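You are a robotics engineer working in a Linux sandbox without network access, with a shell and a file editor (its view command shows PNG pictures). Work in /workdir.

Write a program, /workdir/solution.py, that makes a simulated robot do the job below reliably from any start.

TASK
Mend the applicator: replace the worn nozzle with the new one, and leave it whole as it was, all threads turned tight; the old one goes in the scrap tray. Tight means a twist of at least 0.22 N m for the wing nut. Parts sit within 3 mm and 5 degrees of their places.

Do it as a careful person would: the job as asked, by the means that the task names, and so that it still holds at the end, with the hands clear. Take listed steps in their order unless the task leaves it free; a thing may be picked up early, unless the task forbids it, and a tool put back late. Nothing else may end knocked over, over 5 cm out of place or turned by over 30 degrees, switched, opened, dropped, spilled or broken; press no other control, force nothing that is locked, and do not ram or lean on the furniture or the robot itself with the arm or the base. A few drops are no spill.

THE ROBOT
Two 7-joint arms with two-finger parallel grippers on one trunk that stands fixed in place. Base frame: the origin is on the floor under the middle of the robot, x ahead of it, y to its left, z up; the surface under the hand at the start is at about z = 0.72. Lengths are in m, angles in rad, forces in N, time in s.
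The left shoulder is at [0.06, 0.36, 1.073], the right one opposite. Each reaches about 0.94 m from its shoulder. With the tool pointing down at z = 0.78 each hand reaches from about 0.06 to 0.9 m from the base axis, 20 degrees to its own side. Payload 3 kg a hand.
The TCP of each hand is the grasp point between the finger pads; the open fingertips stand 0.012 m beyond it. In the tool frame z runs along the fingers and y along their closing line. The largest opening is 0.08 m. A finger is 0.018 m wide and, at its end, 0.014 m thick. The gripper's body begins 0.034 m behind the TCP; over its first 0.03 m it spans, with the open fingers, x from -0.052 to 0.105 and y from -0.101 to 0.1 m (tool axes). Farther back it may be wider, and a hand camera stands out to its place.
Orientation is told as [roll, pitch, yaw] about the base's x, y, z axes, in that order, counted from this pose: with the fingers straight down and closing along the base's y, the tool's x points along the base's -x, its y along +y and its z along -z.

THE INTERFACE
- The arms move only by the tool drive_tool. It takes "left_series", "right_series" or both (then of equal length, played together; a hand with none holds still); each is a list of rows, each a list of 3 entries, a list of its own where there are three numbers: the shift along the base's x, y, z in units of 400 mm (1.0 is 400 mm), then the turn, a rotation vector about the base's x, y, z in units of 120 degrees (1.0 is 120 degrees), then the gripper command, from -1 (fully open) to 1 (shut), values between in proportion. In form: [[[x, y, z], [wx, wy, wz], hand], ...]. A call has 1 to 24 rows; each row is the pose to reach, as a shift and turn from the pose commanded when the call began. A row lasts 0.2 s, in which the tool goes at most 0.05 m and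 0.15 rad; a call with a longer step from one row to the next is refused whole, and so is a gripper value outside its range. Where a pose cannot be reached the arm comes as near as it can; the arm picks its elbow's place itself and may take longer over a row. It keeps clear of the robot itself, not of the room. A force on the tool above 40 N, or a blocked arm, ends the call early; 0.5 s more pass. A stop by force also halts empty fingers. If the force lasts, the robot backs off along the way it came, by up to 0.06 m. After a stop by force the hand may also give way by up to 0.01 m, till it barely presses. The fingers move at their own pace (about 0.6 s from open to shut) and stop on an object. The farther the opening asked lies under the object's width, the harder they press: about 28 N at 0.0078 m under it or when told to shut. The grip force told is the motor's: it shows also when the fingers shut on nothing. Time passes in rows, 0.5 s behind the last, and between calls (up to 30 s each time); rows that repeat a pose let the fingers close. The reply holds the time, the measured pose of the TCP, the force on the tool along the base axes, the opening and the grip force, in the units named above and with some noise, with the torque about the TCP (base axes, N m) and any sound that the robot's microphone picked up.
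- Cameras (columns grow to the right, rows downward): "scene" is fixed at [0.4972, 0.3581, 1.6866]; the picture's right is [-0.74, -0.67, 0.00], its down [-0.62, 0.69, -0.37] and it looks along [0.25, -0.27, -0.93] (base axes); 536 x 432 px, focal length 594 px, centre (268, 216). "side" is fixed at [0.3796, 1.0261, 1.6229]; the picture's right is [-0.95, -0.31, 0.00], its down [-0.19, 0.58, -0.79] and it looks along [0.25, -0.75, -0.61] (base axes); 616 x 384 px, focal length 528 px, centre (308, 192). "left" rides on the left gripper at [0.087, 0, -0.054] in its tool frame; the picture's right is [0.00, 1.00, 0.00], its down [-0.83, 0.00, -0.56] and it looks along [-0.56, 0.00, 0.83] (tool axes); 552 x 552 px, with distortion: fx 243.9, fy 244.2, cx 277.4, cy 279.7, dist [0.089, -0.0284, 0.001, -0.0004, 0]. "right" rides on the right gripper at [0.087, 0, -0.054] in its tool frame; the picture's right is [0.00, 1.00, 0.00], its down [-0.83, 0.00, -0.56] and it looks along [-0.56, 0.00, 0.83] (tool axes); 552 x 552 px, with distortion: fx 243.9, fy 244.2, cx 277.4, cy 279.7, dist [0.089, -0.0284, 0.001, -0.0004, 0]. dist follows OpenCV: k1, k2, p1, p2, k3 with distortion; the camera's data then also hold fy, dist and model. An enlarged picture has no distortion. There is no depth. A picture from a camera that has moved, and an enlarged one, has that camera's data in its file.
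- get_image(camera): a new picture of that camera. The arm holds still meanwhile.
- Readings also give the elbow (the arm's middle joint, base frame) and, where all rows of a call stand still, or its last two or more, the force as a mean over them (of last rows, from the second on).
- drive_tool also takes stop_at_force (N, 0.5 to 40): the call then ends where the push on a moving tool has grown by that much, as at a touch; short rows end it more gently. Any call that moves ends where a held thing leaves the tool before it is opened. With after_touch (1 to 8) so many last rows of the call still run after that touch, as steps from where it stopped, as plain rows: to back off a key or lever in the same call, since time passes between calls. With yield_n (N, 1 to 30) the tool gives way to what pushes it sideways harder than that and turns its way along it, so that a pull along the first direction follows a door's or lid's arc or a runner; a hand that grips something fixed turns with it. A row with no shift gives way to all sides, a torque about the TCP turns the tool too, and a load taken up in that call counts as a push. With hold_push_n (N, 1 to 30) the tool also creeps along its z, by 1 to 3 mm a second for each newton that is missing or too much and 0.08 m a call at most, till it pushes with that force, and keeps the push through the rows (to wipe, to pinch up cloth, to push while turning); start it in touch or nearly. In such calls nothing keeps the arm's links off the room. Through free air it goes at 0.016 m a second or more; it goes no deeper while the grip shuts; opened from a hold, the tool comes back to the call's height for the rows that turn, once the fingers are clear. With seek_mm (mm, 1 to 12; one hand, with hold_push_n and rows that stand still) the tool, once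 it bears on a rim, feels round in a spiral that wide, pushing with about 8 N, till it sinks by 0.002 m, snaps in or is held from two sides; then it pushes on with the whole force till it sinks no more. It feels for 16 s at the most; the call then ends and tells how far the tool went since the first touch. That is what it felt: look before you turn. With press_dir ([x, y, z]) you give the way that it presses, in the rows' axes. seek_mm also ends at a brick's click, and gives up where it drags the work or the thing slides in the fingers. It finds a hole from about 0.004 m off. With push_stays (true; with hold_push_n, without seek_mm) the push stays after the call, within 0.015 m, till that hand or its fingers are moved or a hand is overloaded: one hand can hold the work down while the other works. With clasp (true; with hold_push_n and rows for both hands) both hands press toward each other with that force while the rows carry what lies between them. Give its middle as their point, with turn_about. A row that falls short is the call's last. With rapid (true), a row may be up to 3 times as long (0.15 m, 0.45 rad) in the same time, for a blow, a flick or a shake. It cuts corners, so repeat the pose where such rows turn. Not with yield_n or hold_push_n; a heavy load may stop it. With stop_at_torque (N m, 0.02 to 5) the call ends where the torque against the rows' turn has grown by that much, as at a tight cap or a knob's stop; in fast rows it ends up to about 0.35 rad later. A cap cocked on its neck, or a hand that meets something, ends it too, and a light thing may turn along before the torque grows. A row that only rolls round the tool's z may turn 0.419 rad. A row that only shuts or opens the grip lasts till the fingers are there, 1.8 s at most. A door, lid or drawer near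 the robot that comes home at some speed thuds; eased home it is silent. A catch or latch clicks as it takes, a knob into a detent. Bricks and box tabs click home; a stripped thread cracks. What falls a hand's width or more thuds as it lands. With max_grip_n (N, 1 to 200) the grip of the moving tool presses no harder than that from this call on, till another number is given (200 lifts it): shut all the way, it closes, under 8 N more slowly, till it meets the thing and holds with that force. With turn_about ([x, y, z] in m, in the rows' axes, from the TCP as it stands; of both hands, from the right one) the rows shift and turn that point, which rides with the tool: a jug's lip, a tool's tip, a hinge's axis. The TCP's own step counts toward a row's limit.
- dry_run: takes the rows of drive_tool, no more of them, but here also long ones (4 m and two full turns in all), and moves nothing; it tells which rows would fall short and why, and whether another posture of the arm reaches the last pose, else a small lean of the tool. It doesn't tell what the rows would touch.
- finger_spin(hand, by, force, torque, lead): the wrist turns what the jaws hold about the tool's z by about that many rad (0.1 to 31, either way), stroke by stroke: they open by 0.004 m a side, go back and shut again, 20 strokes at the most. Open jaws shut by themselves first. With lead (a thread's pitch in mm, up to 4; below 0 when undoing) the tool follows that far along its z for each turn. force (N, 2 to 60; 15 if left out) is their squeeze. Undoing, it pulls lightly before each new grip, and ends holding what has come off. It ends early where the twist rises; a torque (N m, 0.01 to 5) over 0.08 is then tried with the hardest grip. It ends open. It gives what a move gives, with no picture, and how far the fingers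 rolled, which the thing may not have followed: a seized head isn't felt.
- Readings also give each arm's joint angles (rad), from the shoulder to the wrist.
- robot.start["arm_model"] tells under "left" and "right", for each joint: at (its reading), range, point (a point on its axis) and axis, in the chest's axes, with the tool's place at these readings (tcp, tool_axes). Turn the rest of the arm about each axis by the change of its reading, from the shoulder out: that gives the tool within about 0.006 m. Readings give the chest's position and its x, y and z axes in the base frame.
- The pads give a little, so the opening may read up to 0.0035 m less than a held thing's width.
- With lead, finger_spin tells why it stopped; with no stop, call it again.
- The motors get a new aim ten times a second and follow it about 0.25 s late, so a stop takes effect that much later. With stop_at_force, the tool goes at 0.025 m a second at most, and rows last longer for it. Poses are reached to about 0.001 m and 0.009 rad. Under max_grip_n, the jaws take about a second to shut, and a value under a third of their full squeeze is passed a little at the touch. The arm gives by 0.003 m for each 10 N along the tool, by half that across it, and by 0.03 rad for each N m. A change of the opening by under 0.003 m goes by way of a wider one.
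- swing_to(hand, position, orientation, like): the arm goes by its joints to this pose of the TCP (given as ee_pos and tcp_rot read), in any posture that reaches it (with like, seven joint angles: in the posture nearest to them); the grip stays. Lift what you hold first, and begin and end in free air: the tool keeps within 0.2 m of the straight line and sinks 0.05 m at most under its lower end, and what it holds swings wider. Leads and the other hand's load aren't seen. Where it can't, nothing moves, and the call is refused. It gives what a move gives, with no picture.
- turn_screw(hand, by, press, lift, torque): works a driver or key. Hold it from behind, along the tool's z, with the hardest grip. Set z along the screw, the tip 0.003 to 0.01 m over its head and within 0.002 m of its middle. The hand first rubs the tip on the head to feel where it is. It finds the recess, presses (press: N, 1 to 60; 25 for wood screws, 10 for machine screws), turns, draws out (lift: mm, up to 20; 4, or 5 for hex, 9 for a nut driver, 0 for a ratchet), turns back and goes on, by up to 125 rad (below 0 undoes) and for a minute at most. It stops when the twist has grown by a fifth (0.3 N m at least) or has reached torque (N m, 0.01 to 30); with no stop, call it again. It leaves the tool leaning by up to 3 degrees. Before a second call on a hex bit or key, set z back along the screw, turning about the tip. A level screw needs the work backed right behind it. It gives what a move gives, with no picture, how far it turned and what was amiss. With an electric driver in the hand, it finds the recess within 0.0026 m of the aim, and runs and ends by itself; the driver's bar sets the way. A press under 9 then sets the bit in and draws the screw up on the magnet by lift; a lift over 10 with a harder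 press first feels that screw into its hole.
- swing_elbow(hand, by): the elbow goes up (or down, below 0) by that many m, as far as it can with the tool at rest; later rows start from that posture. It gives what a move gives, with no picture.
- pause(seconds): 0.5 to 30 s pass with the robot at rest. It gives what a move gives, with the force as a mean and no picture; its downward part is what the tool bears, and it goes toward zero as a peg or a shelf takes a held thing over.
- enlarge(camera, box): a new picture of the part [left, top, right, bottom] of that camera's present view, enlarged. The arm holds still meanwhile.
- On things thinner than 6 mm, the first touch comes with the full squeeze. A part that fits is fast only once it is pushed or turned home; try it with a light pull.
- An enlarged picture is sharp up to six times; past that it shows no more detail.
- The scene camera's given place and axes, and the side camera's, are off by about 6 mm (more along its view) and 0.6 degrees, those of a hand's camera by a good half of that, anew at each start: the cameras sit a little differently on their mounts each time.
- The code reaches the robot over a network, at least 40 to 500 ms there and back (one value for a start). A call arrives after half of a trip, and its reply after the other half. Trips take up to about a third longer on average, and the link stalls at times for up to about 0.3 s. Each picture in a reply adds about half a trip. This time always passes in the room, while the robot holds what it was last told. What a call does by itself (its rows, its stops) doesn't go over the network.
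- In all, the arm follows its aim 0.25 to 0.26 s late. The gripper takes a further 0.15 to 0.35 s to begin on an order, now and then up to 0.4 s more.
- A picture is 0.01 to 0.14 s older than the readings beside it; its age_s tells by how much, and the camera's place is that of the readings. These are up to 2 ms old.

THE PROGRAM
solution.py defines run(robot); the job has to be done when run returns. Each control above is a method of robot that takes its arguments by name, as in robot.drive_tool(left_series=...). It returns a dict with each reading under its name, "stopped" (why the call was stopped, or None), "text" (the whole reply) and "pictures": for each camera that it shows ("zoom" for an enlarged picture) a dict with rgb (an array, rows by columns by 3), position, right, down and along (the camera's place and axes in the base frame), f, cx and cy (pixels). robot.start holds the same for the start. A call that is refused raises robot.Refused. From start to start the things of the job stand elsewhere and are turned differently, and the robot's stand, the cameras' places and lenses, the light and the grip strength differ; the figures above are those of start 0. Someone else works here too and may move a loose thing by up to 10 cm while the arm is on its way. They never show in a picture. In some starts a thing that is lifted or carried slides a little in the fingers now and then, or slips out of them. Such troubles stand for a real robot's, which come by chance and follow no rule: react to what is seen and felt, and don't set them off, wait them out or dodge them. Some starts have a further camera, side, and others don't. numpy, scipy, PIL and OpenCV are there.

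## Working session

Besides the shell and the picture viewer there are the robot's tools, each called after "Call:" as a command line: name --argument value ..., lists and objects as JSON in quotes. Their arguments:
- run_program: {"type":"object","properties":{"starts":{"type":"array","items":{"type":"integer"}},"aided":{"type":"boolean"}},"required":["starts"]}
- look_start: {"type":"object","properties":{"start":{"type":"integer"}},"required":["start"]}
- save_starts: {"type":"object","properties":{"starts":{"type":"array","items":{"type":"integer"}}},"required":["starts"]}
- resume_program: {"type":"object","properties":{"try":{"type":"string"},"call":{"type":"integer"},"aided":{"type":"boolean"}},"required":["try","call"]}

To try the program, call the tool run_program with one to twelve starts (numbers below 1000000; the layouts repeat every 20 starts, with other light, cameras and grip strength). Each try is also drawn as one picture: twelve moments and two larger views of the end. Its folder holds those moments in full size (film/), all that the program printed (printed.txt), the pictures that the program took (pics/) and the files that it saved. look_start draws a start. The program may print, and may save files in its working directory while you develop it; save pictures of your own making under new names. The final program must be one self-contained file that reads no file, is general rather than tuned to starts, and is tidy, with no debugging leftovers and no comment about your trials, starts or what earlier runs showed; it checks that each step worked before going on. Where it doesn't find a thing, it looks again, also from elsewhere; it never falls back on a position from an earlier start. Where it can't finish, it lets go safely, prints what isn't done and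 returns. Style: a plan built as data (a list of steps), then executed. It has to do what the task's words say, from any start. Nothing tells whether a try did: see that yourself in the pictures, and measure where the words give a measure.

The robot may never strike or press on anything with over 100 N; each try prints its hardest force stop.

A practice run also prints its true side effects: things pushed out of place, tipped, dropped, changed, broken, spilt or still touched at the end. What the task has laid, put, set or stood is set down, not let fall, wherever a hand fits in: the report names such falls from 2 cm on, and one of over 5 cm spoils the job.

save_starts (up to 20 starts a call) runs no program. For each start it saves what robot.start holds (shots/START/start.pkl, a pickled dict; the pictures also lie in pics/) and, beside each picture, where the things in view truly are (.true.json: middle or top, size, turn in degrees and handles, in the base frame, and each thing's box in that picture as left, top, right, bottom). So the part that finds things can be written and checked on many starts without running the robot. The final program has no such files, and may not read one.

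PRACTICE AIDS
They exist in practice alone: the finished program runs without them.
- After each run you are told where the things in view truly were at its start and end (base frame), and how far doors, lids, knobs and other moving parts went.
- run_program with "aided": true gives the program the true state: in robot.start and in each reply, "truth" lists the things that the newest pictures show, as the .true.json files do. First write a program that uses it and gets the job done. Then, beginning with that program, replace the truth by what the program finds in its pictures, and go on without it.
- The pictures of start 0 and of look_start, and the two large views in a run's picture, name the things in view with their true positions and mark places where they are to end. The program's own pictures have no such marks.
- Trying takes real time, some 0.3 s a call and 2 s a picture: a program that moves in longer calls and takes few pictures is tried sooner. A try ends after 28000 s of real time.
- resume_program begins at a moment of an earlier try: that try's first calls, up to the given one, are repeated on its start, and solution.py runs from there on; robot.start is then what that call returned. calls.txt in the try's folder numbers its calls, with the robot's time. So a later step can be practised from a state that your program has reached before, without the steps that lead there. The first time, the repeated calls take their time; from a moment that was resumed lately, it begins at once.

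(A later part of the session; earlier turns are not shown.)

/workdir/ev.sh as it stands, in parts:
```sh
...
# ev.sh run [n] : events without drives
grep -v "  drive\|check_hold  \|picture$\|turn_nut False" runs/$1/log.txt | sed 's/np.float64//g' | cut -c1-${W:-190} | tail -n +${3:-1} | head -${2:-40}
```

```bash
cd /workdir; for s in 32 33 34 35 36 37 38 39 41 46 47 51; do echo "## $s"; grep -A1 -B3 "INJECT" runs/031_start$s/log.txt | grep "INJECT\|drive\|best_move" | cut -c1-150; grep "search \|search T" runs/031_start$s/log.txt | cut -c1-150; done
```

```text
## 32
[72 195s] best_move left nut 0.1s cost 3.6/0.0 w 0.016 [0.735 0.255 0.845] [88.0, 0.0, 0.0] -> [0.58  0.22  0.739] [-90.0, 0.0, 0.0] tilt 0
[72 195s] INJECT DROP left nut 0 2
[73 198s]   drive 4  [0.7342, 0.2542, 0.8615] [0.0, 0.002, 1.543] F [-0.3, 0.3, 0.3] T -0.01 w 0.0001 [[0.6, 0.7, -0.5, 1.7, 0.5, 0.9, 1.4]]
[100 296s] search  left nut at [0.7235 0.2239 0.8233] yaw -109.2 lean 171.9 | err [ 0.5 -4.1  4.3] true yaw -92.0 tilt 90   
[120 390s] search  left nut at [0.7238 0.2238 0.8236] yaw -107.5 lean 170.2 | err [ 0.8 -4.2  4.6] true yaw -92.0 tilt 90   
## 33
[72 165s] best_move left nut 0.1s cost 3.7/0.0 w 0.016 [0.734 0.207 0.846] [85.0, 0.0, -0.0] -> [0.64  0.05  0.739] [45.0, -0.0, 0.0] tilt 0
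[73 167s]   drive 3  [0.7338, 0.2068, 0.8721] [-0.004, 0.0, 1.478] F [0.8, -1.4, -1.1] T 0.01 w 0.0163 [[0.6, 0.7, -0.5, 1.6, 0.4, 0.9, 1.5]]
[73 167s] INJECT DROP left nut 4 16
[74 170s]   drive 9  [0.6855, 0.1287, 0.8703] [0.0, -0.005, 1.133] F [0.1, 0.8, -0.3] T -0.03 w 0.0 [[0.7, 0.6, -0.4, 1.7, 0.3, 0.8, 1.3], 'heard: thu
[168 556s] search TROUBLE the left nut is nowhere to be seen
## 34
[72 162s] best_move left nut 0.1s cost 3.3/0.0 w 0.016 [0.735 0.256 0.846] [89.0, -0.0, -0.0] -> [0.64  0.09  0.739] [45.0, 0.0, 0.0] tilt 0
[72 162s] INJECT DROP left nut 0 3
[73 164s]   drive 5  [0.7352, 0.2566, 0.8699] [-0.002, -0.004, 1.549] F [-1.2, 0.4, -0.2] T 0.0 w 0.0 [[0.6, 0.7, -0.5, 1.6, 0.4, 0.9, 1.4]]
[91 221s] search  left nut at [0.7297 0.24   0.8121] yaw 74.5 lean 167.3 | err [ 1.7  9.  -6.9] true yaw -93.0 tilt 90   
[111 297s] search  left nut at [0.7269 0.2276 0.8227] yaw 77.3 lean 180.0 | err [-1.1 -3.4  3.7] true yaw -93.0 tilt 90   
[216 707s] search TROUBLE the left nut is nowhere to be seen
## 35
[72 163s] best_move left nut 0.1s cost 3.9/0.0 w 0.017 [0.735 0.205 0.845] [85.0, -0.0, -0.0] -> [0.58  0.09  0.739] [-90.0, 0.0, 0.0] tilt 0
[73 165s]   drive 3  [0.7359, 0.2064, 0.8637] [-0.002, 0.0, 1.476] F [0.2, -0.1, -1.0] T -0.03 w 0.0165 [[0.6, 0.8, -0.5, 1.6, 0.4, 0.9, 1.5]]
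[73 165s] INJECT DROP left nut 0 14
[74 168s]   drive 5  [0.7225, 0.1962, 0.8706] [0.004, -0.002, 1.227] F [0.2, 0.9, 0.0] T 0.03 w 0.0 [[0.6, 0.7, -0.4, 1.7, 0.4, 0.9, 1.3]]
[129 293s]   drive 2  [0.5781, 0.0906, 0.7836] [-0.002, -0.004, -1.929] F [0.0, -0.3, -0.7] T -0.02 w 0.0174 [[0.3, 0.6, 0.1, 2.1, -0.2, 0.5, -1.3]]
[129 293s] INJECT DROP left nut 10 16
[92 226s] search  left nut at [0.7345 0.2059 0.8205] yaw 64.1 lean 0.0 | err [-0.5 -0.1  0.5] true yaw 63.0 tilt 0   
[226 680s] search TROUBLE the left nut is nowhere to be seen
## 36
[72 164s] best_move left nut 0.1s cost 1.7/0.0 w 0.016 [0.735 0.256 0.845] [88.0, 0.0, 0.0] -> [0.63  0.21  0.739] [-0.0, 0.0, 0.0] tilt 0
[73 165s]   drive 2  [0.734, 0.2549, 0.8611] [0.0, 0.0, 1.543] F [0.3, 0.1, -0.7] T 0.0 w 0.0164 [[0.6, 0.7, -0.5, 1.7, 0.5, 0.9, 1.4]]
[73 165s] INJECT DROP left nut 6 16
[74 168s]   drive 11  [0.6732, 0.229, 0.8429] [-0.002, -0.002, 0.64] F [-0.3, -0.2, 0.2] T 0.03 w 0.0 [[0.6, 0.6, -0.4, 1.9, 0.3, 0.7, 0.6], 'heard: t
[140 304s]   drive 2  [0.6314, 0.1988, 0.7741] [-0.002, 0.0, -0.003] F [-0.5, 0.6, -0.3] T 0.01 w 0.0175 [[0.6, 0.7, -0.3, 2.0, 0.4, 0.5, -0.0]]
[140 304s] INJECT DROP left nut 12 17
[141 308s]   drive 17  [0.7269, 0.2521, 0.8643] [0.005, 0.003, 1.415] F [0.0, 0.0, 0.1] T -0.02 w 0.0 [[0.7, 0.8, -0.7, 1.7, 0.6, 0.9, 1.2], 'heard: t
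[191 436s] best_move left nut 0.1s cost 1.7/0.0 w 0.017 [0.734 0.256 0.844] [89.0, 0.0, 0.0] -> [0.631 0.21  0.739] [0.0, 0.0, 0.0] tilt 0
[192 438s]   drive 2  [0.7349, 0.2574, 0.8604] [0.002, 0.002, 1.548] F [0.1, -0.5, -0.8] T 0.01 w 0.0174 [[0.7, 0.8, -0.7, 1.6, 0.6, 0.9, 1.3]]
[192 438s] INJECT DROP left nut 0 16
[193 441s]   drive 5  [0.7177, 0.2481, 0.865] [-0.003, -0.002, 1.29] F [0.8, 0.1, 1.0] T 0.0 w 0.0002 [[0.8, 0.8, -0.7, 1.7, 0.6, 0.9, 1.1]]
[245 547s]   drive 3  [0.6299, 0.2092, 0.789] [-0.002, 0.007, 0.03] F [1.1, -0.2, -0.7] T 0.01 w 0.0174 [[0.8, 0.7, -0.5, 2.0, 0.5, 0.6, -0.1]]
[245 547s] INJECT DROP left nut 15 16
[246 552s]   drive 18  [0.7324, 0.255, 0.8614] [0.003, 0.001, 1.55] F [-0.7, 0.4, -0.2] T 0.02 w 0.0 [[0.8, 0.8, -0.8, 1.6, 0.7, 1.0, 1.3]]
[93 206s] search  left nut at [0.6782 0.231  0.733 ] yaw 17.4 lean 0.0 | err [ 0.2 -1.  -0. ] true yaw 18.0 tilt 0   
[159 349s] search  left nut at [0.5927 0.1774 0.7292] yaw -22.6 lean 90.0 | err [ 0.7 -0.6  0.2] true yaw 68.0 tilt 90   
[211 482s] search  left nut at [0.7357 0.2553 0.8204] yaw -83.6 lean 0.0 | err [ 0.7 -0.7  0.4] true yaw -83.0 tilt 0   
[264 594s] search  left nut at [0.5587 0.313  0.7292] yaw 94.1 lean 90.0 | err [ 0.7 -0.   0.2] true yaw 4.0 tilt 90   
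## 37
[72 176s] best_move left nut 0.1s cost 1.7/0.0 w 0.016 [0.735 0.256 0.845] [89.0, 0.0, 0.0] -> [0.63  0.21  0.739] [-0.0, 0.0, -0.0] tilt 0
[73 178s]   drive 2  [0.7359, 0.2564, 0.8609] [0.002, 0.0, 1.546] F [0.4, 0.3, 0.1] T 0.01 w 0.0164 [[0.6, 0.7, -0.5, 1.6, 0.4, 0.9, 1.4]]
[73 178s] INJECT DROP left nut 3 16
[74 181s]   drive 8  [0.6911, 0.2366, 0.8649] [-0.005, -0.002, 0.908] F [0.2, 0.1, -0.1] T -0.02 w 0.0001 [[0.6, 0.6, -0.4, 1.8, 0.3, 0.8, 0.9]]
[140 356s]   drive 16  [0.7343, 0.2553, 0.8605] [0.0, 0.002, 1.545] F [0.6, -0.2, -0.5] T 0.04 w 0.0171 [[0.7, 0.8, -0.6, 1.6, 0.5, 0.9, 1.4]]
[140 356s] INJECT DROP left nut 2 3
[141 359s]   drive 5  [0.7337, 0.2565, 0.8456] [0.0, 0.002, 1.548] F [-3.1, 1.8, 6.0] T 0.07 w 0.0 [[0.7, 0.8, -0.6, 1.6, 0.6, 0.9, 1.4]]
[197 482s] best_move left nut 0.1s cost 1.7/0.0 w 0.017 [0.735 0.256 0.845] [88.0, 0.0, -0.0] -> [0.63  0.21  0.739] [0.0, 0.0, -0.0] tilt 0
[198 483s]   drive 2  [0.7351, 0.2561, 0.8615] [0.003, -0.002, 1.545] F [-0.1, 0.1, 0.4] T 0.0 w 0.0172 [[0.7, 0.8, -0.7, 1.6, 0.6, 0.9, 1.4]]
[198 483s] INJECT DROP left nut 3 17
[199 487s]   drive 8  [0.6916, 0.2366, 0.8641] [0.0, -0.003, 0.904] F [-0.1, 0.3, 0.2] T -0.03 w 0.0001 [[0.8, 0.7, -0.6, 1.8, 0.5, 0.8, 0.8]]
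[240 579s]   drive 11 {'stop_at_force': 12} [0.6303, 0.209, 0.7688] [0.002, -0.002, 0.009] F [0.1, 0.2, -0.5] T -0.02 w 0.0174 [[0.7, 0.7, -0.4, 2.0, 
[240 579s] INJECT DROP left nut 2 3
[241 581s]   drive 5  [0.6303, 0.21, 0.7882] [-0.002, -0.005, 0.009] F [-0.1, 0.3, 0.3] T -0.04 w 0.0002 [[0.7, 0.7, -0.5, 2.0, 0.5, 0.6, -0.1]]
[92 246s] search  left nut at [0.7108 0.2437 0.813 ] yaw 45.5 lean 0.0 | err [-0.2  0.7  0. ] true yaw 45.0 tilt 0   
[160 403s] search  left nut at [0.7345 0.2563 0.8206] yaw 74.8 lean 0.0 | err [-0.5  0.3  0.6] true yaw 75.0 tilt 0   
[217 532s] search  left nut at [0.7114 0.2457 0.8131] yaw 72.1 lean 0.0 | err [-0.6  0.7  0.1] true yaw -108.0 tilt 0   
[277 679s] search  left nut at [0.643  0.3066 0.733 ] yaw -0.3 lean 0.0 | err [-1.   0.6 -0. ] true yaw 179.0 tilt 0   
## 38
[72 167s] best_move right nut 0.1s cost 1.2/0.0 w 0.016 [0.735 0.144 0.845] [79.0, -0.0, 0.0] -> [0.71  0.04  0.739] [45.0, -0.0, 0.0] tilt 0
[73 168s]   drive 2  [0.7351, 0.1438, 0.8516] [0.005, -0.001, 1.387] F [0.0, -0.2, -0.9] T -0.02 w 0.0164 [[0.6, 0.8, -0.3, 1.5, 0.3, 0.9, 1.5]]
[73 168s] INJECT DROP right nut 8 13
[74 172s]   drive 13  [0.7118, 0.0498, 0.7888] [-0.004, -0.003, 0.85] F [0.0, 0.2, 1.0] T 0.01 w 0.0001 [[0.6, 0.9, -0.2, 1.4, 0.2, 0.8, 1.2], 'heard:
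[140 308s]   drive 2  [0.7015, 0.0091, 0.7692] [-0.004, 0.005, -1.574] F [-0.6, -0.3, -0.9] T 0.01 w 0.0178 [[-0.0, 1.2, 0.8, 1.3, -0.9, 1.0, -0.7]]
[140 308s] INJECT DROP right nut 5 13
[141 311s]   drive 10  [0.7112, 0.0517, 0.7986] [0.0, -0.002, -0.675] F [0.5, -0.1, -0.5] T 0.02 w 0.0 [[-0.1, 1.0, 0.7, 1.4, -0.7, 1.0, 0.1]]
[192 439s] best_move right nut 0.1s cost 1.2/0.0 w 0.018 [0.735 0.144 0.844] [79.0, 0.0, -0.0] -> [0.71 0.04 0.74] [45.0, 0.0, 0.0] tilt 0
[193 441s]   drive 3  [0.735, 0.1438, 0.8617] [-0.004, 0.0, 1.387] F [-0.4, -0.3, -0.5] T 0.03 w 0.0175 [[-0.0, 0.8, 0.4, 1.5, -0.4, 0.9, 1.9]]
[193 441s] INJECT DROP right nut 8 13
[194 445s]   drive 13  [0.7117, 0.0495, 0.7887] [0.005, 0.002, 0.843] F [-0.2, 0.4, -0.1] T -0.01 w 0.0 [[0.1, 1.0, 0.5, 1.4, -0.5, 0.9, 1.6]]
[93 211s] search  right nut at [0.717  0.0698 0.7331] yaw 33.1 lean 0.0 | err [0.  0.8 0.1] true yaw 33.0 tilt 0   
[160 355s] search  right nut at [0.7098 0.0427 0.733 ] yaw 130.0 lean 0.0 | err [-0.2  0.7  0. ] true yaw 130.0 tilt 0   
[213 487s] search  right nut at [0.7153 0.0654 0.7331] yaw 53.5 lean 0.0 | err [0.3 0.4 0.1] true yaw 53.0 tilt 0   
## 39
[72 159s] best_move right nut 0.1s cost 4.3/0.0 w 0.017 [0.735 0.144 0.844] [80.0, 0.0, -0.0] -> [0.72  0.05  0.739] [45.0, 0.0, 0.0] tilt 0
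[73 160s]   drive 2  [0.7352, 0.1433, 0.8603] [-0.002, 0.0, 1.388] F [-0.2, 0.5, -1.1] T -0.01 w 0.0165 [[0.6, 0.8, -0.4, 1.5, 0.3, 0.9, 1.5]]
[73 160s] INJECT DROP right nut 1 13
[255 627s]   drive 2  [0.5801, -0.0305, 0.7688] [-0.005, 0.0, -1.579] F [0.3, -0.9, 0.3] T 0.0 w 0.0175 [[0.2, 0.8, 0.5, 1.8, -0.5, 0.7, -0.6]]
[255 627s] INJECT DROP right nut 0 14
[256 630s]   drive 5  [0.5904, -0.0192, 0.7795] [-0.005, 0.0, -1.384] F [-0.6, -0.2, -0.7] T -0.01 w 0.0 [[0.2, 0.8, 0.4, 1.8, -0.5, 0.7, -0.5]]
[286 706s] best_move right nut 0.1s cost 4.3/0.0 w 0.018 [0.737 0.145 0.841] [79.0, 0.0, -0.0] -> [0.72  0.05  0.738] [45.0, 0.0, 0.0] tilt 0
[287 708s]   drive 3  [0.7356, 0.144, 0.8606] [-0.002, 0.0, 1.386] F [0.0, -0.4, 0.4] T -0.04 w 0.0176 [[0.3, 0.7, 0.0, 1.5, -0.0, 0.9, 1.7]]
[287 708s] INJECT DROP right nut 5 13
[288 711s]   drive 10  [0.7252, 0.0785, 0.8373] [0.003, -0.002, 0.972] F [0.0, -0.1, -0.4] T 0.0 w 0.0004 [[0.3, 0.8, 0.1, 1.4, -0.1, 0.9, 1.4], 'hear
[353 851s]   drive 2  [0.5822, -0.0296, 0.7686] [0.002, 0.0, -1.578] F [-0.3, -0.4, -0.4] T 0.0 w 0.0174 [[-0.2, 1.1, 0.9, 1.7, -1.1, 0.9, -0.4]]
[353 851s] INJECT DROP right nut 6 14
[354 855s]   drive 11  [0.6225, 0.0151, 0.818] [-0.002, 0.002, -0.797] F [0.4, 0.0, -0.1] T 0.03 w 0.0003 [[-0.2, 1.0, 0.9, 1.7, -0.9, 1.0, 0.3]]
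[92 199s] search  right nut at [0.6685 0.0595 0.7331] yaw 99.9 lean 179.4 | err [ 0.5 -0.5  0.1] true yaw -78.0 tilt 180   
[113 253s] search  right nut at [0.6987 0.0207 0.733 ] yaw 103.7 lean 179.7   
[139 327s] search  right nut at [0.7418 0.016  0.7292] yaw 11.3 lean 90.0 | err [-0.2 -1.   0.2] true yaw -80.0 tilt 90   
[164 391s] search  right nut at [0.7749 0.051  0.7292] yaw -160.6 lean 90.0 | err [ 0.9 -0.   0.2] true yaw -71.0 tilt 90   
[186 460s] search  right nut at [0.746  0.0117 0.7292] yaw -166.1 lean 90.0 | err [ 1.  -0.3  0.2] true yaw -76.0 tilt 90   
[275 675s] search  right nut at [ 0.5804 -0.0297  0.733 ] yaw -90.7 lean 0.0 | err [ 0.4 -0.7 -0. ] true yaw 90.0 tilt 0   
[307 752s] search  right nut at [0.7255 0.0948 0.733 ] yaw 62.4 lean 0.0 | err [ 0.5 -0.2 -0. ] true yaw -117.0 tilt 0   
[373 898s] search  right nut at [0.6104 0.0039 0.733 ] yaw -57.2 lean 0.0 | err [ 0.4 -1.1 -0. ] true yaw 123.0 tilt 0   
[399 966s] search  right nut at [ 0.6184 -0.0509  0.7331] yaw 51.1 lean 179.0 | err [ 0.4 -0.9  0.1] true yaw -129.0 tilt 180   
[507 1259s] search  right nut at [0.6515 0.2396 0.733 ] yaw 89.9 lean 179.9 | err [ 0.5 -0.4 -0. ] true yaw -90.0 tilt 180   
## 41
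[72 168s] best_move right nut 0.1s cost 2.8/0.0 w 0.017 [0.735 0.194 0.845] [83.0, 0.0, 0.0] -> [0.72  0.11  0.739] [45.0, 0.0, 0.0] tilt 0
[73 170s]   drive 2  [0.7349, 0.193, 0.8617] [0.002, 0.0, 1.457] F [-0.9, -0.4, -0.6] T -0.01 w 0.0165 [[0.6, 0.7, -0.4, 1.6, 0.4, 0.9, 1.5]]
[73 170s] INJECT DROP right nut 2 10
[74 172s]   drive 7  [0.7253, 0.1383, 0.8401] [-0.003, 0.005, 1.007] F [-0.8, -0.1, 0.2] T 0.0 w 0.0002 [[0.6, 0.8, -0.3, 1.6, 0.3, 0.8, 1.2]]
[227 552s]   drive 3  [0.6005, -0.0685, 0.789] [0.003, -0.003, 0.792] F [0.0, 0.4, 0.8] T 0.0 w 0.0174 [[0.9, 0.8, -0.3, 1.6, 0.3, 0.8, 1.3]]
[227 552s] INJECT DROP right nut 12 22
[228 557s]   drive 17  [0.6974, 0.1193, 0.8252] [0.002, -0.002, 1.274] F [0.0, -0.6, 0.0] T 0.01 w 0.0 [[0.8, 0.8, -0.5, 1.6, 0.4, 0.8, 1.4]]
[257 626s] best_move right nut 0.1s cost 2.8/0.0 w 0.017 [0.736 0.194 0.844] [83.0, -0.0, 0.0] -> [0.72 0.11 0.74] [45.0, -0.0, 0.0] tilt 0
[258 628s]   drive 2  [0.7359, 0.1942, 0.8613] [0.002, -0.003, 1.456] F [0.6, 0.3, -0.3] T -0.01 w 0.0174 [[0.8, 0.8, -0.7, 1.6, 0.6, 1.0, 1.4]]
[258 628s] INJECT DROP right nut 1 11
[259 630s]   drive 6  [0.7276, 0.1526, 0.8507] [0.0, -0.002, 1.121] F [-0.3, -0.5, 0.2] T 0.01 w 0.0001 [[0.8, 0.8, -0.6, 1.6, 0.6, 0.9, 1.1], 'heard:
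[93 212s] search  right nut at [0.7495 0.0667 0.7292] yaw 164.1 lean 90.0 | err [-0.5  0.7  0.2] true yaw 74.0 tilt 90   
[247 600s] search  right nut at [0.6887 0.1024 0.733 ] yaw 70.1 lean 0.0 | err [-0.3  0.4 -0. ] true yaw 70.0 tilt 0   
[277 674s] search  right nut at [0.7281 0.0588 0.733 ] yaw 141.1 lean 0.0 | err [ 0.1  0.8 -0. ] true yaw 140.0 tilt 0   
## 46
[72 177s] best_move left nut 0.1s cost 3.2/0.0 w 0.017 [0.734 0.206 0.845] [84.0, 0.0, 0.0] -> [0.58  0.17  0.739] [-90.0, -0.0, 0.0] tilt 0
[73 178s]   drive 2  [0.734, 0.2064, 0.8604] [0.0, 0.002, 1.473] F [-0.3, -0.2, -0.3] T 0.0 w 0.0165 [[0.6, 0.8, -0.5, 1.6, 0.4, 0.9, 1.5]]
[73 178s] INJECT DROP left nut 5 14
[74 182s]   drive 10  [0.69, 0.1971, 0.8643] [0.004, -0.004, 0.59] F [0.3, -0.9, 0.4] T 0.0 w 0.0 [[0.6, 0.6, -0.3, 1.8, 0.3, 0.8, 0.7], 'heard: thud,
[169 572s] search TROUBLE the left nut is nowhere to be seen
## 47
[72 161s] best_move left nut 0.1s cost 5.5/0.0 w 0.016 [0.734 0.206 0.845] [85.0, 0.0, -0.0] -> [ 0.62  -0.09   0.739] [0.0, 0.0, -0.0] tilt 0
[73 162s]   drive 3  [0.7347, 0.2056, 0.8713] [-0.002, 0.003, 1.475] F [-0.8, 0.0, -0.9] T -0.01 w 0.0163 [[0.6, 0.7, -0.5, 1.6, 0.4, 0.9, 1.5]]
[73 162s] INJECT DROP left nut 4 14
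[74 165s]   drive 9  [0.7056, 0.1319, 0.8729] [-0.002, -0.003, 1.103] F [0.4, -0.5, -0.1] T 0.01 w 0.0001 [[0.7, 0.7, -0.4, 1.6, 0.4, 0.9, 1.2], 'hear
[169 524s] search TROUBLE the left nut is nowhere to be seen
## 51
[72 168s] best_move left nut 0.1s cost 2.6/0.0 w 0.016 [0.734 0.205 0.845] [85.0, 0.0, 0.0] -> [0.61  0.17  0.739] [0.0, 0.0, 0.0] tilt 0
[73 169s]   drive 2  [0.7356, 0.2057, 0.8617] [0.003, 0.002, 1.477] F [0.0, 0.4, -0.9] T 0.02 w 0.0164 [[0.6, 0.8, -0.5, 1.6, 0.4, 0.9, 1.5]]
[73 169s] INJECT DROP left nut 2 17
[74 172s]   drive 7  [0.6928, 0.1941, 0.8641] [0.003, -0.004, 0.981] F [1.0, 0.2, 0.9] T 0.02 w 0.0 [[0.6, 0.6, -0.4, 1.8, 0.3, 0.8, 1.0]]
[139 309s]   drive 2  [0.6094, 0.1709, 0.7687] [-0.002, 0.0, 0.012] F [0.3, -0.4, -0.1] T 0.03 w 0.0172 [[0.7, 0.7, -0.3, 2.1, 0.4, 0.5, 0.1]]
[139 309s] INJECT DROP left nut 7 17
[140 312s]   drive 12  [0.6771, 0.1907, 0.8532] [0.0, 0.005, 0.804] F [-0.6, 0.3, 0.8] T -0.01 w 0.0 [[0.8, 0.7, -0.6, 1.8, 0.5, 0.8, 0.8], 'heard: th
[190 441s] best_move left nut 0.1s cost 2.6/0.0 w 0.018 [0.736 0.206 0.844] [85.0, 0.0, 0.0] -> [0.61  0.17  0.739] [0.0, 0.0, 0.0] tilt 0
[191 442s]   drive 2  [0.7359, 0.2063, 0.8619] [0.001, 0.0, 1.479] F [0.6, -0.2, 0.0] T 0.02 w 0.0175 [[0.8, 0.9, -0.7, 1.6, 0.6, 1.0, 1.3]]
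[191 442s] INJECT DROP left nut 9 17
[192 446s]   drive 14  [0.6298, 0.1753, 0.8103] [-0.002, -0.004, 0.249] F [0.5, -0.9, -0.2] T 0.0 w 0.0 [[0.8, 0.6, -0.5, 2.0, 0.5, 0.6, 0.2]]
[258 593s]   drive 2  [0.6115, 0.1703, 0.77] [0.002, 0.001, -0.002] F [-0.5, 0.8, -0.1] T 0.01 w 0.0175 [[0.9, 0.7, -0.6, 2.0, 0.7, 0.6, -0.1]]
[258 593s] INJECT DROP left nut 0 17
[259 596s]   drive 5  [0.6218, 0.174, 0.7845] [-0.004, -0.003, 0.127] F [0.4, 0.8, -0.4] T -0.01 w 0.0 [[0.9, 0.7, -0.6, 2.0, 0.7, 0.6, -0.0]]
[92 209s] search  left nut at [0.7162 0.1992 0.8129] yaw 49.1 lean 0.0 | err [ 0.2  0.2 -0.1] true yaw 49.0 tilt 0   
[158 353s] search  left nut at [0.6678 0.188  0.7328] yaw 38.3 lean 0.0 | err [ 0.8  1.  -0.1] true yaw 38.0 tilt 0   
[211 491s] search  left nut at [0.647  0.1798 0.7329] yaw 26.9 lean 0.0 | err [ 0.   0.8 -0.1] true yaw 27.0 tilt 0   
[278 640s] search  left nut at [0.6125 0.1709 0.7329] yaw -0.1 lean 0.0 | err [ 0.5  0.9 -0.1] true yaw 0.0 tilt 0   
```

```bash
cd /workdir; cat runs/031_start39/printed.txt; grep -v "picture$\|check_hold   *$\|turn_nut False\|sightings" runs/031_start39/log.txt | sed 's/np.float64//g' | awk -F'[[ ]' '$2>=92 && $2<=215' | grep -v "drive 1[56]  \[" | cut -c1-200
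```

```text
aside: a move was stopped (the held thing left the tool; the commanded pose is now the measured one)
the right nut slipped out of the fingers
aside: a move was stopped (stopped in row 10 (left hand): the held thing left the tool; the commanded pose is now the measured one)
the right nut slipped out of the fingers
aside: a move was stopped (stopped in row 11 (left hand): the held thing left the tool; the commanded pose is now the measured one)
the right nut slipped out of the fingers
aside True 247
back: a move was stopped (the held thing left the tool; the commanded pose is now the measured one)
the right nut slipped out of the fingers
back True 286
aside: a move was stopped (the held thing left the tool; the commanded pose is now the measured one)
the right nut slipped out of the fingers
aside True 345
back: a move was stopped (the held thing left the tool; the commanded pose is now the measured one)
the right nut slipped out of the fingers
back: the right nut slipped out of the fingers
back: the right nut cannot be got into a firm grip
ENDED Budget()
[92 199s] examine True right nut at [0.6685 0.0595 0.7331] yaw 99.9 lean 179.4 | err [ 0.5 -0.5  0.1] true yaw -78.0 tilt 180   
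[92 199s] search  right nut at [0.6685 0.0595 0.7331] yaw 99.9 lean 179.4 | err [ 0.5 -0.5  0.1] true yaw -78.0 tilt 180   
[92 199s] best_move right nut 2.7s cost 33.4/15.1 w 0.037 [0.668 0.06  0.736] [10.0, -12.0, 0.0] -> [0.65  0.24  0.736] [0.0, -13.0, -0.0] tilt 179
[92 199s] best_move right nut 0.4s cost 6.1/1.5 w 0.000 [0.673 0.061 0.758] [23.0, -6.0, 0.0] -> [0.707 0.018 0.758] [22.0, -6.0, 0.0] tilt 179
[93 212s]   drive 11  [0.6727, 0.0617, 0.7698] [0.005, -0.105, 0.393] F [0.5, -0.2, -0.6] T -0.01 w 0.0 [[0.7, 0.8, -0.3, 1.7, 0.2, 0.6, 0.7]]
[94 214s]   drive 9 {'stop_at_force': 4} [0.6731, 0.0612, 0.7593] [0.003, -0.104, 0.395] F [-0.2, -0.1, -0.2] T 0.01 w 0.0 [[0.7, 0.9, -0.3, 1.7, 0.3, 0.6, 0.7], "stopped in row 8 (left hand): the for
[95 217s]   drive 14 {'hold_push_n': 3, 'press_dir': [0, 0, -1], 'stop_at_force': 10} [0.7065, 0.018, 0.7591] [-0.002, -0.106, 0.386] F [-1.0, 0.0, 4.2] T -0.01 w 0.0 [[0.7, 1.0, -0.3, 1.4, 0.2, 0.7, 
[96 218s]   drive 4  [0.7065, 0.018, 0.8133] [-0.002, -0.108, 0.386] F [0.4, -0.6, 0.2] T -0.01 w 0.0 [[0.7, 0.9, -0.3, 1.5, 0.2, 0.8, 0.8]]
[96 218s] drag_clear True right nut at [0.7028 0.0165 0.7331] yaw 99.9 lean 179.4   
[97 220s]   drive 3  [0.707, 0.0185, 0.9107] [-0.002, -0.108, 0.386] F [0.1, 0.3, 0.1] T -0.02 w 0.0 [[0.8, 0.7, -0.3, 1.5, 0.2, 0.9, 0.8]]
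[98 222s]   drive 10  [0.6844, -0.0148, 0.9106] [-0.003, 0.002, 1.059] F [-0.2, -0.1, 0.3] T -0.02 w 0.0796 [[0.8, 0.8, -0.4, 1.4, 0.3, 1.0, 1.4]]
[106 241s]   drive 8  [0.6987, 0.02, 0.797] [-0.002, 0.003, 2.995] F [-0.8, 0.0, 0.5] T 0.01 w 0.0796 [[0.3, 0.9, 0.3, 1.4, -0.3, 0.8, -2.6]]
[113 253s] examine True right nut at [0.6987 0.0207 0.733 ] yaw 103.7 lean 179.7   
[113 253s] search  right nut at [0.6987 0.0207 0.733 ] yaw 103.7 lean 179.7   
[113 253s] best_move right nut 2.0s cost 21.2/0.4 w 0.018 [0.699 0.021 0.736] [-54.0, 12.0, 0.0] -> [ 0.57  -0.04   0.736] [-157.0, 12.0, 0.0] tilt 179
[114 269s]   drive 22  [0.6991, 0.0205, 0.7905] [0.0, 0.211, -0.937] F [-0.4, 0.6, 0.3] T 0.01 w 0.0349 [[0.6, 1.1, -0.2, 1.1, 0.1, 1.2, -0.5]]
[115 270s]   drive 1  [0.6991, 0.0204, 0.7905] [0.0, 0.211, -0.936] F [-0.4, 0.1, -0.2] T -0.01 w 0.0349 [[0.6, 1.1, -0.2, 1.1, 0.1, 1.2, -0.5]]
[116 273s]   drive 11 {'stop_at_force': 5} [0.6985, 0.0205, 0.7364] [0.0, 0.211, -0.936] F [0.0, 0.9, 0.8] T 0.06 w 0.0349 [[0.6, 1.2, -0.2, 1.1, 0.1, 1.1, -0.4]]
[117 274s]   drive 1  [0.6985, 0.0206, 0.7366] [0.0, 0.21, -0.936] F [-0.2, 0.0, 0.7] T -0.02 w 0.0162 [[0.6, 1.2, -0.2, 1.1, 0.1, 1.1, -0.4]]
[117 274s] check_hold  right nut at [0.6985 0.0206 0.733 ] yaw 103.9 lean 179.7 | err [ 0.5 -0.4 -0. ] true yaw -75.0 tilt 180   
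[118 277s]   drive 11 {'stop_at_force': 12} [0.6983, 0.0212, 0.7656] [0.0, 0.211, -0.936] F [0.4, -0.1, -1.2] T 0.01 w 0.0162 [[0.6, 1.1, -0.2, 1.1, 0.1, 1.1, -0.5]]
[118 277s] best_move right nut 0.1s cost 19.0/0.0 w 0.016 [0.698 0.021 0.766] [-54.0, 12.0, 0.0] -> [ 0.57  -0.04   0.737] [-157.0, 12.0, 0.0] tilt 179
[119 280s]   drive 2  [0.6977, 0.0201, 0.7813] [0.0, 0.211, -0.936] F [-0.5, 0.6, -0.8] T -0.02 w 0.0162 [[0.6, 1.1, -0.2, 1.1, 0.1, 1.1, -0.5]]
[119 280s] check_hold  right nut at [0.6977 0.0201 0.7777] yaw 103.9 lean 179.7 | err [ 0.7  0.1 -0.3] true yaw -75.0 tilt 179   
[120 283s]   drive 20  [0.6491, -0.0008, 0.8331] [-0.003, 0.208, -1.632] F [-1.4, 0.2, -0.1] T -0.03 w 0.0001 [[0.7, 0.8, -0.1, 1.5, -0.1, 1.0, -1.0], 'stopped in row 10 (left hand): the held thing le
[120 283s] take TROUBLE a move was stopped (stopped in row 10 (left hand): the held thing left the tool; the commanded pose is now the measured one)
[121 284s]   drive 1  [0.6495, -0.0014, 0.8338] [-0.002, 0.208, -1.634] F [-0.2, -0.4, -0.3] T 0.01 w 0.0338 [[0.7, 0.8, -0.1, 1.5, -0.1, 1.0, -1.0]]
[122 286s]   drive 9 {'stop_at_force': 15} [0.6499, -0.0013, 0.8733] [-0.002, 0.208, -1.634] F [0.0, 0.4, 0.3] T 0.03 w 0.0338 [[0.7, 0.7, -0.1, 1.5, -0.1, 1.0, -1.0]]
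[123 287s]   drive 1  [0.6498, -0.0009, 0.9104] [-0.002, 0.208, -1.634] F [0.6, 0.9, -0.9] T 0.0 w 0.0338 [[0.7, 0.7, -0.1, 1.5, -0.1, 1.1, -1.0]]
[124 291s]   drive 19  [0.6849, -0.0081, 0.9105] [0.0, 0.0, 2.937] F [0.2, -0.4, 0.8] T -0.05 w 0.08 [[0.3, 0.7, 0.3, 1.4, -0.2, 1.0, -2.7]]
[132 315s]   drive 8  [0.7438, 0.0147, 0.8325] [0.0, 0.0, 1.086] F [0.3, 0.2, 0.0] T -0.01 w 0.08 [[0.7, 1.0, -0.4, 1.1, 0.4, 1.0, 1.4]]
[139 327s] examine True right nut at [0.7418 0.016  0.7292] yaw 11.3 lean 90.0 | err [-0.2 -1.   0.2] true yaw -80.0 tilt 90   
[139 327s] search  right nut at [0.7418 0.016  0.7292] yaw 11.3 lean 90.0 | err [-0.2 -1.   0.2] true yaw -80.0 tilt 90   
[139 327s] best_move right nut 1.4s cost 22.0/4.7 w 0.038 [0.748 0.017 0.736] [-169.0, 12.0, 0.0] -> [ 0.57  -0.034  0.736] [-90.0, 12.0, 0.0] tilt 90
[140 340s]   drive 9  [0.7478, 0.0154, 0.7917] [0.002, 0.211, -2.948] F [0.3, -0.2, -0.7] T -0.01 w 0.0547 [[0.4, 1.0, 0.1, 1.3, -0.4, 0.7, -2.2]]
[141 340s] confirm True right nut at [0.7409 0.0161 0.7292] yaw 9.6 lean 90.0 | err [-1.1 -0.9  0.2] true yaw -80.0 tilt 90 agree 0.93  
[142 341s]   drive 1  [0.7467, 0.0167, 0.7915] [0.002, 0.211, -2.973] F [1.5, -0.7, 1.1] T -0.01 w 0.0547 [[0.4, 1.0, 0.1, 1.3, -0.4, 0.7, -2.3]]
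[143 344s]   drive 11 {'stop_at_force': 5} [0.7472, 0.0173, 0.7356] [0.002, 0.211, -2.973] F [0.1, -0.4, -0.5] T -0.01 w 0.0547 [[0.4, 1.1, 0.1, 1.3, -0.4, 0.6, -2.2]]
[144 345s]   drive 1  [0.7471, 0.0173, 0.7355] [0.002, 0.211, -2.973] F [0.9, 0.9, -0.8] T 0.01 w 0.0375 [[0.4, 1.1, 0.1, 1.3, -0.4, 0.6, -2.2]]
[144 345s] check_hold  right nut at [0.741  0.0162 0.7292] yaw 9.3 lean 89.9 | err [-1.   0.2  0.2] true yaw -80.0 tilt 90   
[145 348s]   drive 11 {'stop_at_force': 12} [0.7471, 0.0175, 0.7656] [0.002, 0.211, -2.973] F [-0.5, 0.4, -0.2] T 0.0 w 0.0003 [[0.4, 1.0, 0.1, 1.3, -0.4, 0.7, -2.3], 'stopped in row 11 (left hand): t
[145 348s] take TROUBLE a move was stopped (stopped in row 11 (left hand): the held thing left the tool; the commanded pose is now the measured one)
[146 349s]   drive 1  [0.7471, 0.0175, 0.7656] [0.002, 0.211, -2.973] F [-0.1, 0.3, -0.6] T 0.02 w 0.0339 [[0.4, 1.0, 0.1, 1.3, -0.4, 0.7, -2.3]]
[147 352s]   drive 9 {'stop_at_force': 15} [0.7469, 0.0168, 0.8058] [0.002, 0.211, -2.973] F [0.8, -0.2, -0.7] T -0.01 w 0.0339 [[0.4, 1.0, 0.1, 1.3, -0.4, 0.7, -2.3]]
[148 353s]   drive 3  [0.7464, 0.0174, 0.9118] [0.002, 0.211, -2.971] F [-0.3, 0.5, 0.7] T 0.0 w 0.0339 [[0.3, 0.8, 0.2, 1.4, -0.3, 0.9, -2.3]]
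[149 355s]   drive 8  [0.7728, 0.0143, 0.911] [0.0, 0.0, 3.016] F [-0.3, -0.7, -0.1] T 0.03 w 0.0803 [[0.3, 1.1, 0.3, 0.9, -0.3, 1.3, -2.7]]
[157 379s]   drive 7  [0.7749, 0.0508, 0.867] [0.001, 0.0, 1.143] F [0.3, 0.5, 0.0] T 0.01 w 0.0803 [[0.6, 1.0, -0.4, 1.0, 0.3, 1.1, 1.4]]
[164 391s] examine True right nut at [0.7749 0.051  0.7292] yaw -160.6 lean 90.0 | err [ 0.9 -0.   0.2] true yaw -71.0 tilt 90   
[164 391s] search  right nut at [0.7749 0.051  0.7292] yaw -160.6 lean 90.0 | err [ 0.9 -0.   0.2] true yaw -71.0 tilt 90   
[164 391s] best_move right nut 1.2s cost 29.9/21.8 w 0.037 [0.769 0.049 0.737] [-161.0, 52.0, 0.0] -> [ 0.564 -0.06   0.742] [-0.0, -25.0, 0.0] tilt 13
[164 391s] best_move right nut 0.7s cost 5.8/1.4 w 0.000 [0.776 0.048 0.749] [-23.0, 0.0, 0.0] -> [0.742 0.005 0.749] [-23.0, 0.0, 0.0] tilt 90
[165 408s]   drive 13  [0.7756, 0.0487, 0.8691] [0.0, -0.002, -1.799] F [-0.1, 0.2, -0.1] T 0.04 w 0.0401 [[0.4, 1.0, 0.1, 1.0, -0.1, 1.1, -1.4]]
[166 412s]   drive 13  [0.7761, 0.0481, 0.7601] [-0.001, -0.003, -0.391] F [0.4, 0.7, 0.5] T 0.01 w 0.0001 [[0.5, 1.2, -0.1, 0.9, 0.1, 1.0, -0.0]]
[167 414s]   drive 9 {'stop_at_force': 4} [0.7766, 0.0477, 0.7497] [-0.002, -0.002, -0.393] F [0.7, -0.3, 0.5] T -0.01 w 0.0001 [[0.5, 1.2, -0.1, 0.9, 0.1, 1.0, -0.0], "stopped in row 9 (left hand): t
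[168 417s]   drive 14 {'hold_push_n': 3, 'press_dir': [0, 0, -1], 'stop_at_force': 10} [0.7426, 0.0044, 0.7497] [0.002, 0.004, -0.391] F [0.3, 0.5, 1.8] T 0.02 w 0.0001 [[0.5, 1.2, -0.1, 1.0, 0.1, 0.9
[169 418s]   drive 4  [0.743, 0.0048, 0.8043] [0.002, 0.005, -0.393] F [0.5, -1.1, 0.3] T 0.02 w 0.0001 [[0.5, 1.1, -0.1, 1.1, 0.1, 1.0, 0.0]]
[169 418s] drag_clear True right nut at [0.7406 0.008  0.7292] yaw -160.6 lean 90.0 | err [-4.4 -4.   0.2] true yaw -76.0 tilt 90   
[170 420s]   drive 3  [0.742, 0.0044, 0.9093] [0.002, 0.003, -0.393] F [0.3, 0.6, -0.1] T -0.01 w 0.0001 [[0.5, 0.9, -0.1, 1.1, 0.1, 1.1, 0.0]]
[179 448s]   drive 6  [0.745, 0.0128, 0.8223] [0.0, 0.0, 3.012] F [0.0, -0.7, 0.4] T 0.02 w 0.0797 [[0.3, 1.1, 0.4, 1.1, -0.4, 1.0, -2.7]]
[186 460s] examine True right nut at [0.746  0.0117 0.7292] yaw -166.1 lean 90.0 | err [ 1.  -0.3  0.2] true yaw -76.0 tilt 90   
[186 460s] search  right nut at [0.746  0.0117 0.7292] yaw -166.1 lean 90.0 | err [ 1.  -0.3  0.2] true yaw -76.0 tilt 90   
[186 460s] best_move right nut 2.1s cost 19.3/1.3 w 0.038 [0.74  0.01  0.734] [14.0, 0.0, 0.0] -> [ 0.57  -0.034  0.734] [-90.0, 0.0, 0.0] tilt 90
[187 477s]   drive 11  [0.7398, 0.0106, 0.7888] [-0.004, -0.003, 0.242] F [0.4, 0.7, -0.6] T -0.01 w 0.055 [[0.6, 1.1, -0.2, 1.1, 0.2, 1.0, 0.6]]
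[188 478s]   drive 1  [0.7399, 0.0102, 0.7891] [0.003, 0.002, 0.243] F [0.4, 0.1, -0.4] T -0.01 w 0.055 [[0.6, 1.1, -0.2, 1.1, 0.2, 1.0, 0.6]]
[189 481s]   drive 12 {'stop_at_force': 5} [0.7397, 0.01, 0.7348] [0.003, 0.003, 0.244] F [-0.4, -0.5, -0.7] T 0.02 w 0.055 [[0.6, 1.2, -0.2, 1.0, 0.2, 0.9, 0.6]]
[190 482s]   drive 1  [0.7396, 0.0098, 0.7345] [0.003, 0.003, 0.243] F [-0.1, 0.1, 0.4] T 0.02 w 0.0374 [[0.6, 1.2, -0.2, 1.0, 0.2, 0.9, 0.6]]
[190 482s] check_hold  right nut at [0.7456 0.0113 0.7292] yaw -166.7 lean 89.8 | err [0.6 0.3 0.2] true yaw -76.0 tilt 90   
[191 485s]   drive 11 {'stop_at_force': 12} [0.74, 0.0098, 0.7642] [0.003, 0.003, 0.244] F [-0.4, -0.2, 0.0] T 0.0 w 0.0374 [[0.6, 1.1, -0.2, 1.1, 0.2, 0.9, 0.6]]
[191 485s] best_move right nut 0.1s cost 16.8/0.0 w 0.037 [0.74  0.01  0.764] [14.0, 0.0, 0.0] -> [ 0.57  -0.034  0.735] [-90.0, 0.0, 0.0] tilt 90
[192 488s]   drive 4  [0.7401, 0.0101, 0.8013] [0.002, 0.002, 0.244] F [-0.1, -0.2, 0.1] T 0.02 w 0.0374 [[0.6, 1.1, -0.2, 1.1, 0.2, 1.0, 0.6]]
[192 488s] check_hold  right nut at [0.7462 0.0116 0.796 ] yaw -166.5 lean 89.9 | err [ 0.2 -0.4 -0. ] true yaw -76.0 tilt 90   
[193 492s] check_hold  right nut at [ 0.57   -0.0402  0.7915] yaw 90.2 lean 90.0 | err [ 0.  -0.2  0.5] true yaw -180.0 tilt 90   
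[194 494s]   drive 3  [0.57, -0.0337, 0.7694] [0.002, 0.0, -1.567] F [-0.2, -0.2, -0.3] T -0.03 w 0.0374 [[0.6, 0.7, 0.1, 1.8, -0.1, 0.6, -0.8]]
[194 494s] check_hold  right nut at [ 0.57   -0.04    0.7641] yaw 90.2 lean 90.0 | err [0.  0.  0.1] true yaw -180.0 tilt 90   
[194 494s] check_grip  right nut at [ 0.57   -0.04    0.7641] yaw 90.2 lean 90.0 | err [0.  0.  0.1] true yaw -180.0 tilt 90  inhand [19.  -0.  -5.3] 
[195 494s]   drive 1  [0.5705, -0.0339, 0.7616] [0.002, 0.0, -1.576] F [-0.4, -0.7, -0.8] T -0.02 w 0.0374 [[0.6, 0.8, 0.1, 1.8, -0.1, 0.6, -0.8]]
[196 497s]   drive 13 {'stop_at_force': 4} [0.5692, -0.0336, 0.7351] [0.002, 0.0, -1.576] F [0.1, 0.6, -0.3] T -0.04 w 0.0374 [[0.6, 0.8, 0.1, 1.8, -0.1, 0.5, -0.8]]
[197 498s]   drive 12 {'stop_at_force': 4} [0.5709, -0.0338, 0.7346] [0.002, 0.0, -1.576] F [0.2, 0.7, 0.0] T 0.01 w 0.0374 [[0.6, 0.8, 0.1, 1.8, -0.1, 0.5, -0.8], "stopped in row 3 (left hand): the f
[197 498s] check_hold  right nut at [ 0.5709 -0.0401  0.7293] yaw 89.7 lean 90.0 | err [-0.1 -0.1  0.3] true yaw 180.0 tilt 90   
[198 500s]   drive 1  [0.5702, -0.0333, 0.7347] [0.002, 0.0, -1.576] F [0.4, -0.5, -0.7] T 0.0 w 0.0545 [[0.6, 0.8, 0.1, 1.8, -0.1, 0.5, -0.8]]
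[198 500s] release  right nut at [ 0.5709 -0.0401  0.7293] yaw 89.7 lean 90.0 | err [ 0.9 -1.1  0.3] true yaw 180.0 tilt 90   
[199 501s]   drive 4  [0.5694, -0.034, 0.7904] [0.002, 0.0, -1.576] F [-0.4, -0.3, 0.8] T 0.01 w 0.0545 [[0.5, 0.7, 0.1, 1.8, -0.1, 0.6, -0.8]]
[200 505s]   drive 19  [0.5714, -0.0402, 0.7885] [-0.002, -0.003, 2.824] F [0.5, 0.6, 0.7] T -0.02 w 0.08 [[0.2, 0.8, 0.5, 1.8, -0.5, 0.7, -2.5]]
[207 517s] examine True right nut at [ 0.5702 -0.0404  0.7292] yaw 89.4 lean 90.0 | err [ 0.2 -1.4  0.2] true yaw 180.0 tilt 90   
[207 517s] best_move right nut 3.2s cost 13.9/1.6 w 0.037 [ 0.57  -0.034  0.737] [-91.0, -34.0, 0.0] -> [ 0.584 -0.06   0.742] [-180.0, 43.0, 0.0] tilt 13
[208 537s]   drive 14  [0.5706, -0.0364, 0.7906] [0.0, -0.298, -0.347] F [-0.3, -0.9, -0.2] T 0.05 w 0.0677 [[0.8, 0.7, -0.2, 2.0, 0.0, 0.2, 0.4]]
[209 540s]   drive 14  [0.5699, -0.0342, 0.7916] [0.002, -0.597, -1.583] F [-0.4, 0.2, -0.5] T -0.01 w 0.0547 [[-0.3, 1.0, 0.8, 2.0, -0.5, 0.2, -0.9]]
[210 540s] confirm True right nut at [ 0.5704 -0.0383  0.7292] yaw 89.9 lean 90.0 | err [0.4 0.7 0.2] true yaw 180.0 tilt 90 agree 0.90  
[211 541s]   drive 1  [0.5705, -0.0317, 0.7927] [0.002, -0.597, -1.573] F [0.6, 0.5, -0.7] T 0.07 w 0.0547 [[-0.3, 1.0, 0.8, 2.0, -0.5, 0.2, -0.9]]
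[212 544s]   drive 12 {'stop_at_force': 5} [0.5698, -0.0331, 0.7369] [0.002, -0.597, -1.574] F [0.1, -0.5, 0.1] T 0.02 w 0.0547 [[-0.2, 1.1, 0.8, 1.9, -0.5, 0.1, -0.9]]
[213 546s]   drive 1  [0.5701, -0.0328, 0.7369] [0.002, -0.597, -1.574] F [-0.1, -0.9, 0.2] T 0.02 w 0.0376 [[-0.2, 1.1, 0.8, 1.9, -0.5, 0.1, -0.9]]
[213 546s] check_hold  right nut at [ 0.5704 -0.0391  0.7292] yaw 90.6 lean 90.2 | err [ 0.4 -0.1  0.2] true yaw 180.0 tilt 90   
[214 549s]   drive 11 {'stop_at_force': 12} [0.57, -0.0324, 0.7663] [0.002, -0.595, -1.575] F [0.1, -0.3, -0.7] T 0.0 w 0.0376 [[-0.3, 1.1, 0.8, 2.0, -0.5, 0.2, -0.9]]
[214 549s] best_move right nut 0.1s cost 11.1/0.0 w 0.038 [ 0.57  -0.032  0.766] [-90.0, -34.0, 0.0] -> [ 0.584 -0.06   0.742] [-180.0, 43.0, 0.0] tilt 13
[215 552s]   drive 4  [0.5705, -0.0319, 0.8205] [0.0, -0.597, -1.573] F [-0.2, -0.5, 0.2] T 0.0 w 0.0376 [[-0.3, 1.0, 0.9, 2.0, -0.5, 0.2, -0.9]]
[215 552s] check_hold  right nut at [ 0.5707 -0.0382  0.8128] yaw 90.6 lean 90.2 | err [0.7 0.8 0.8] true yaw 180.0 tilt 90   
```

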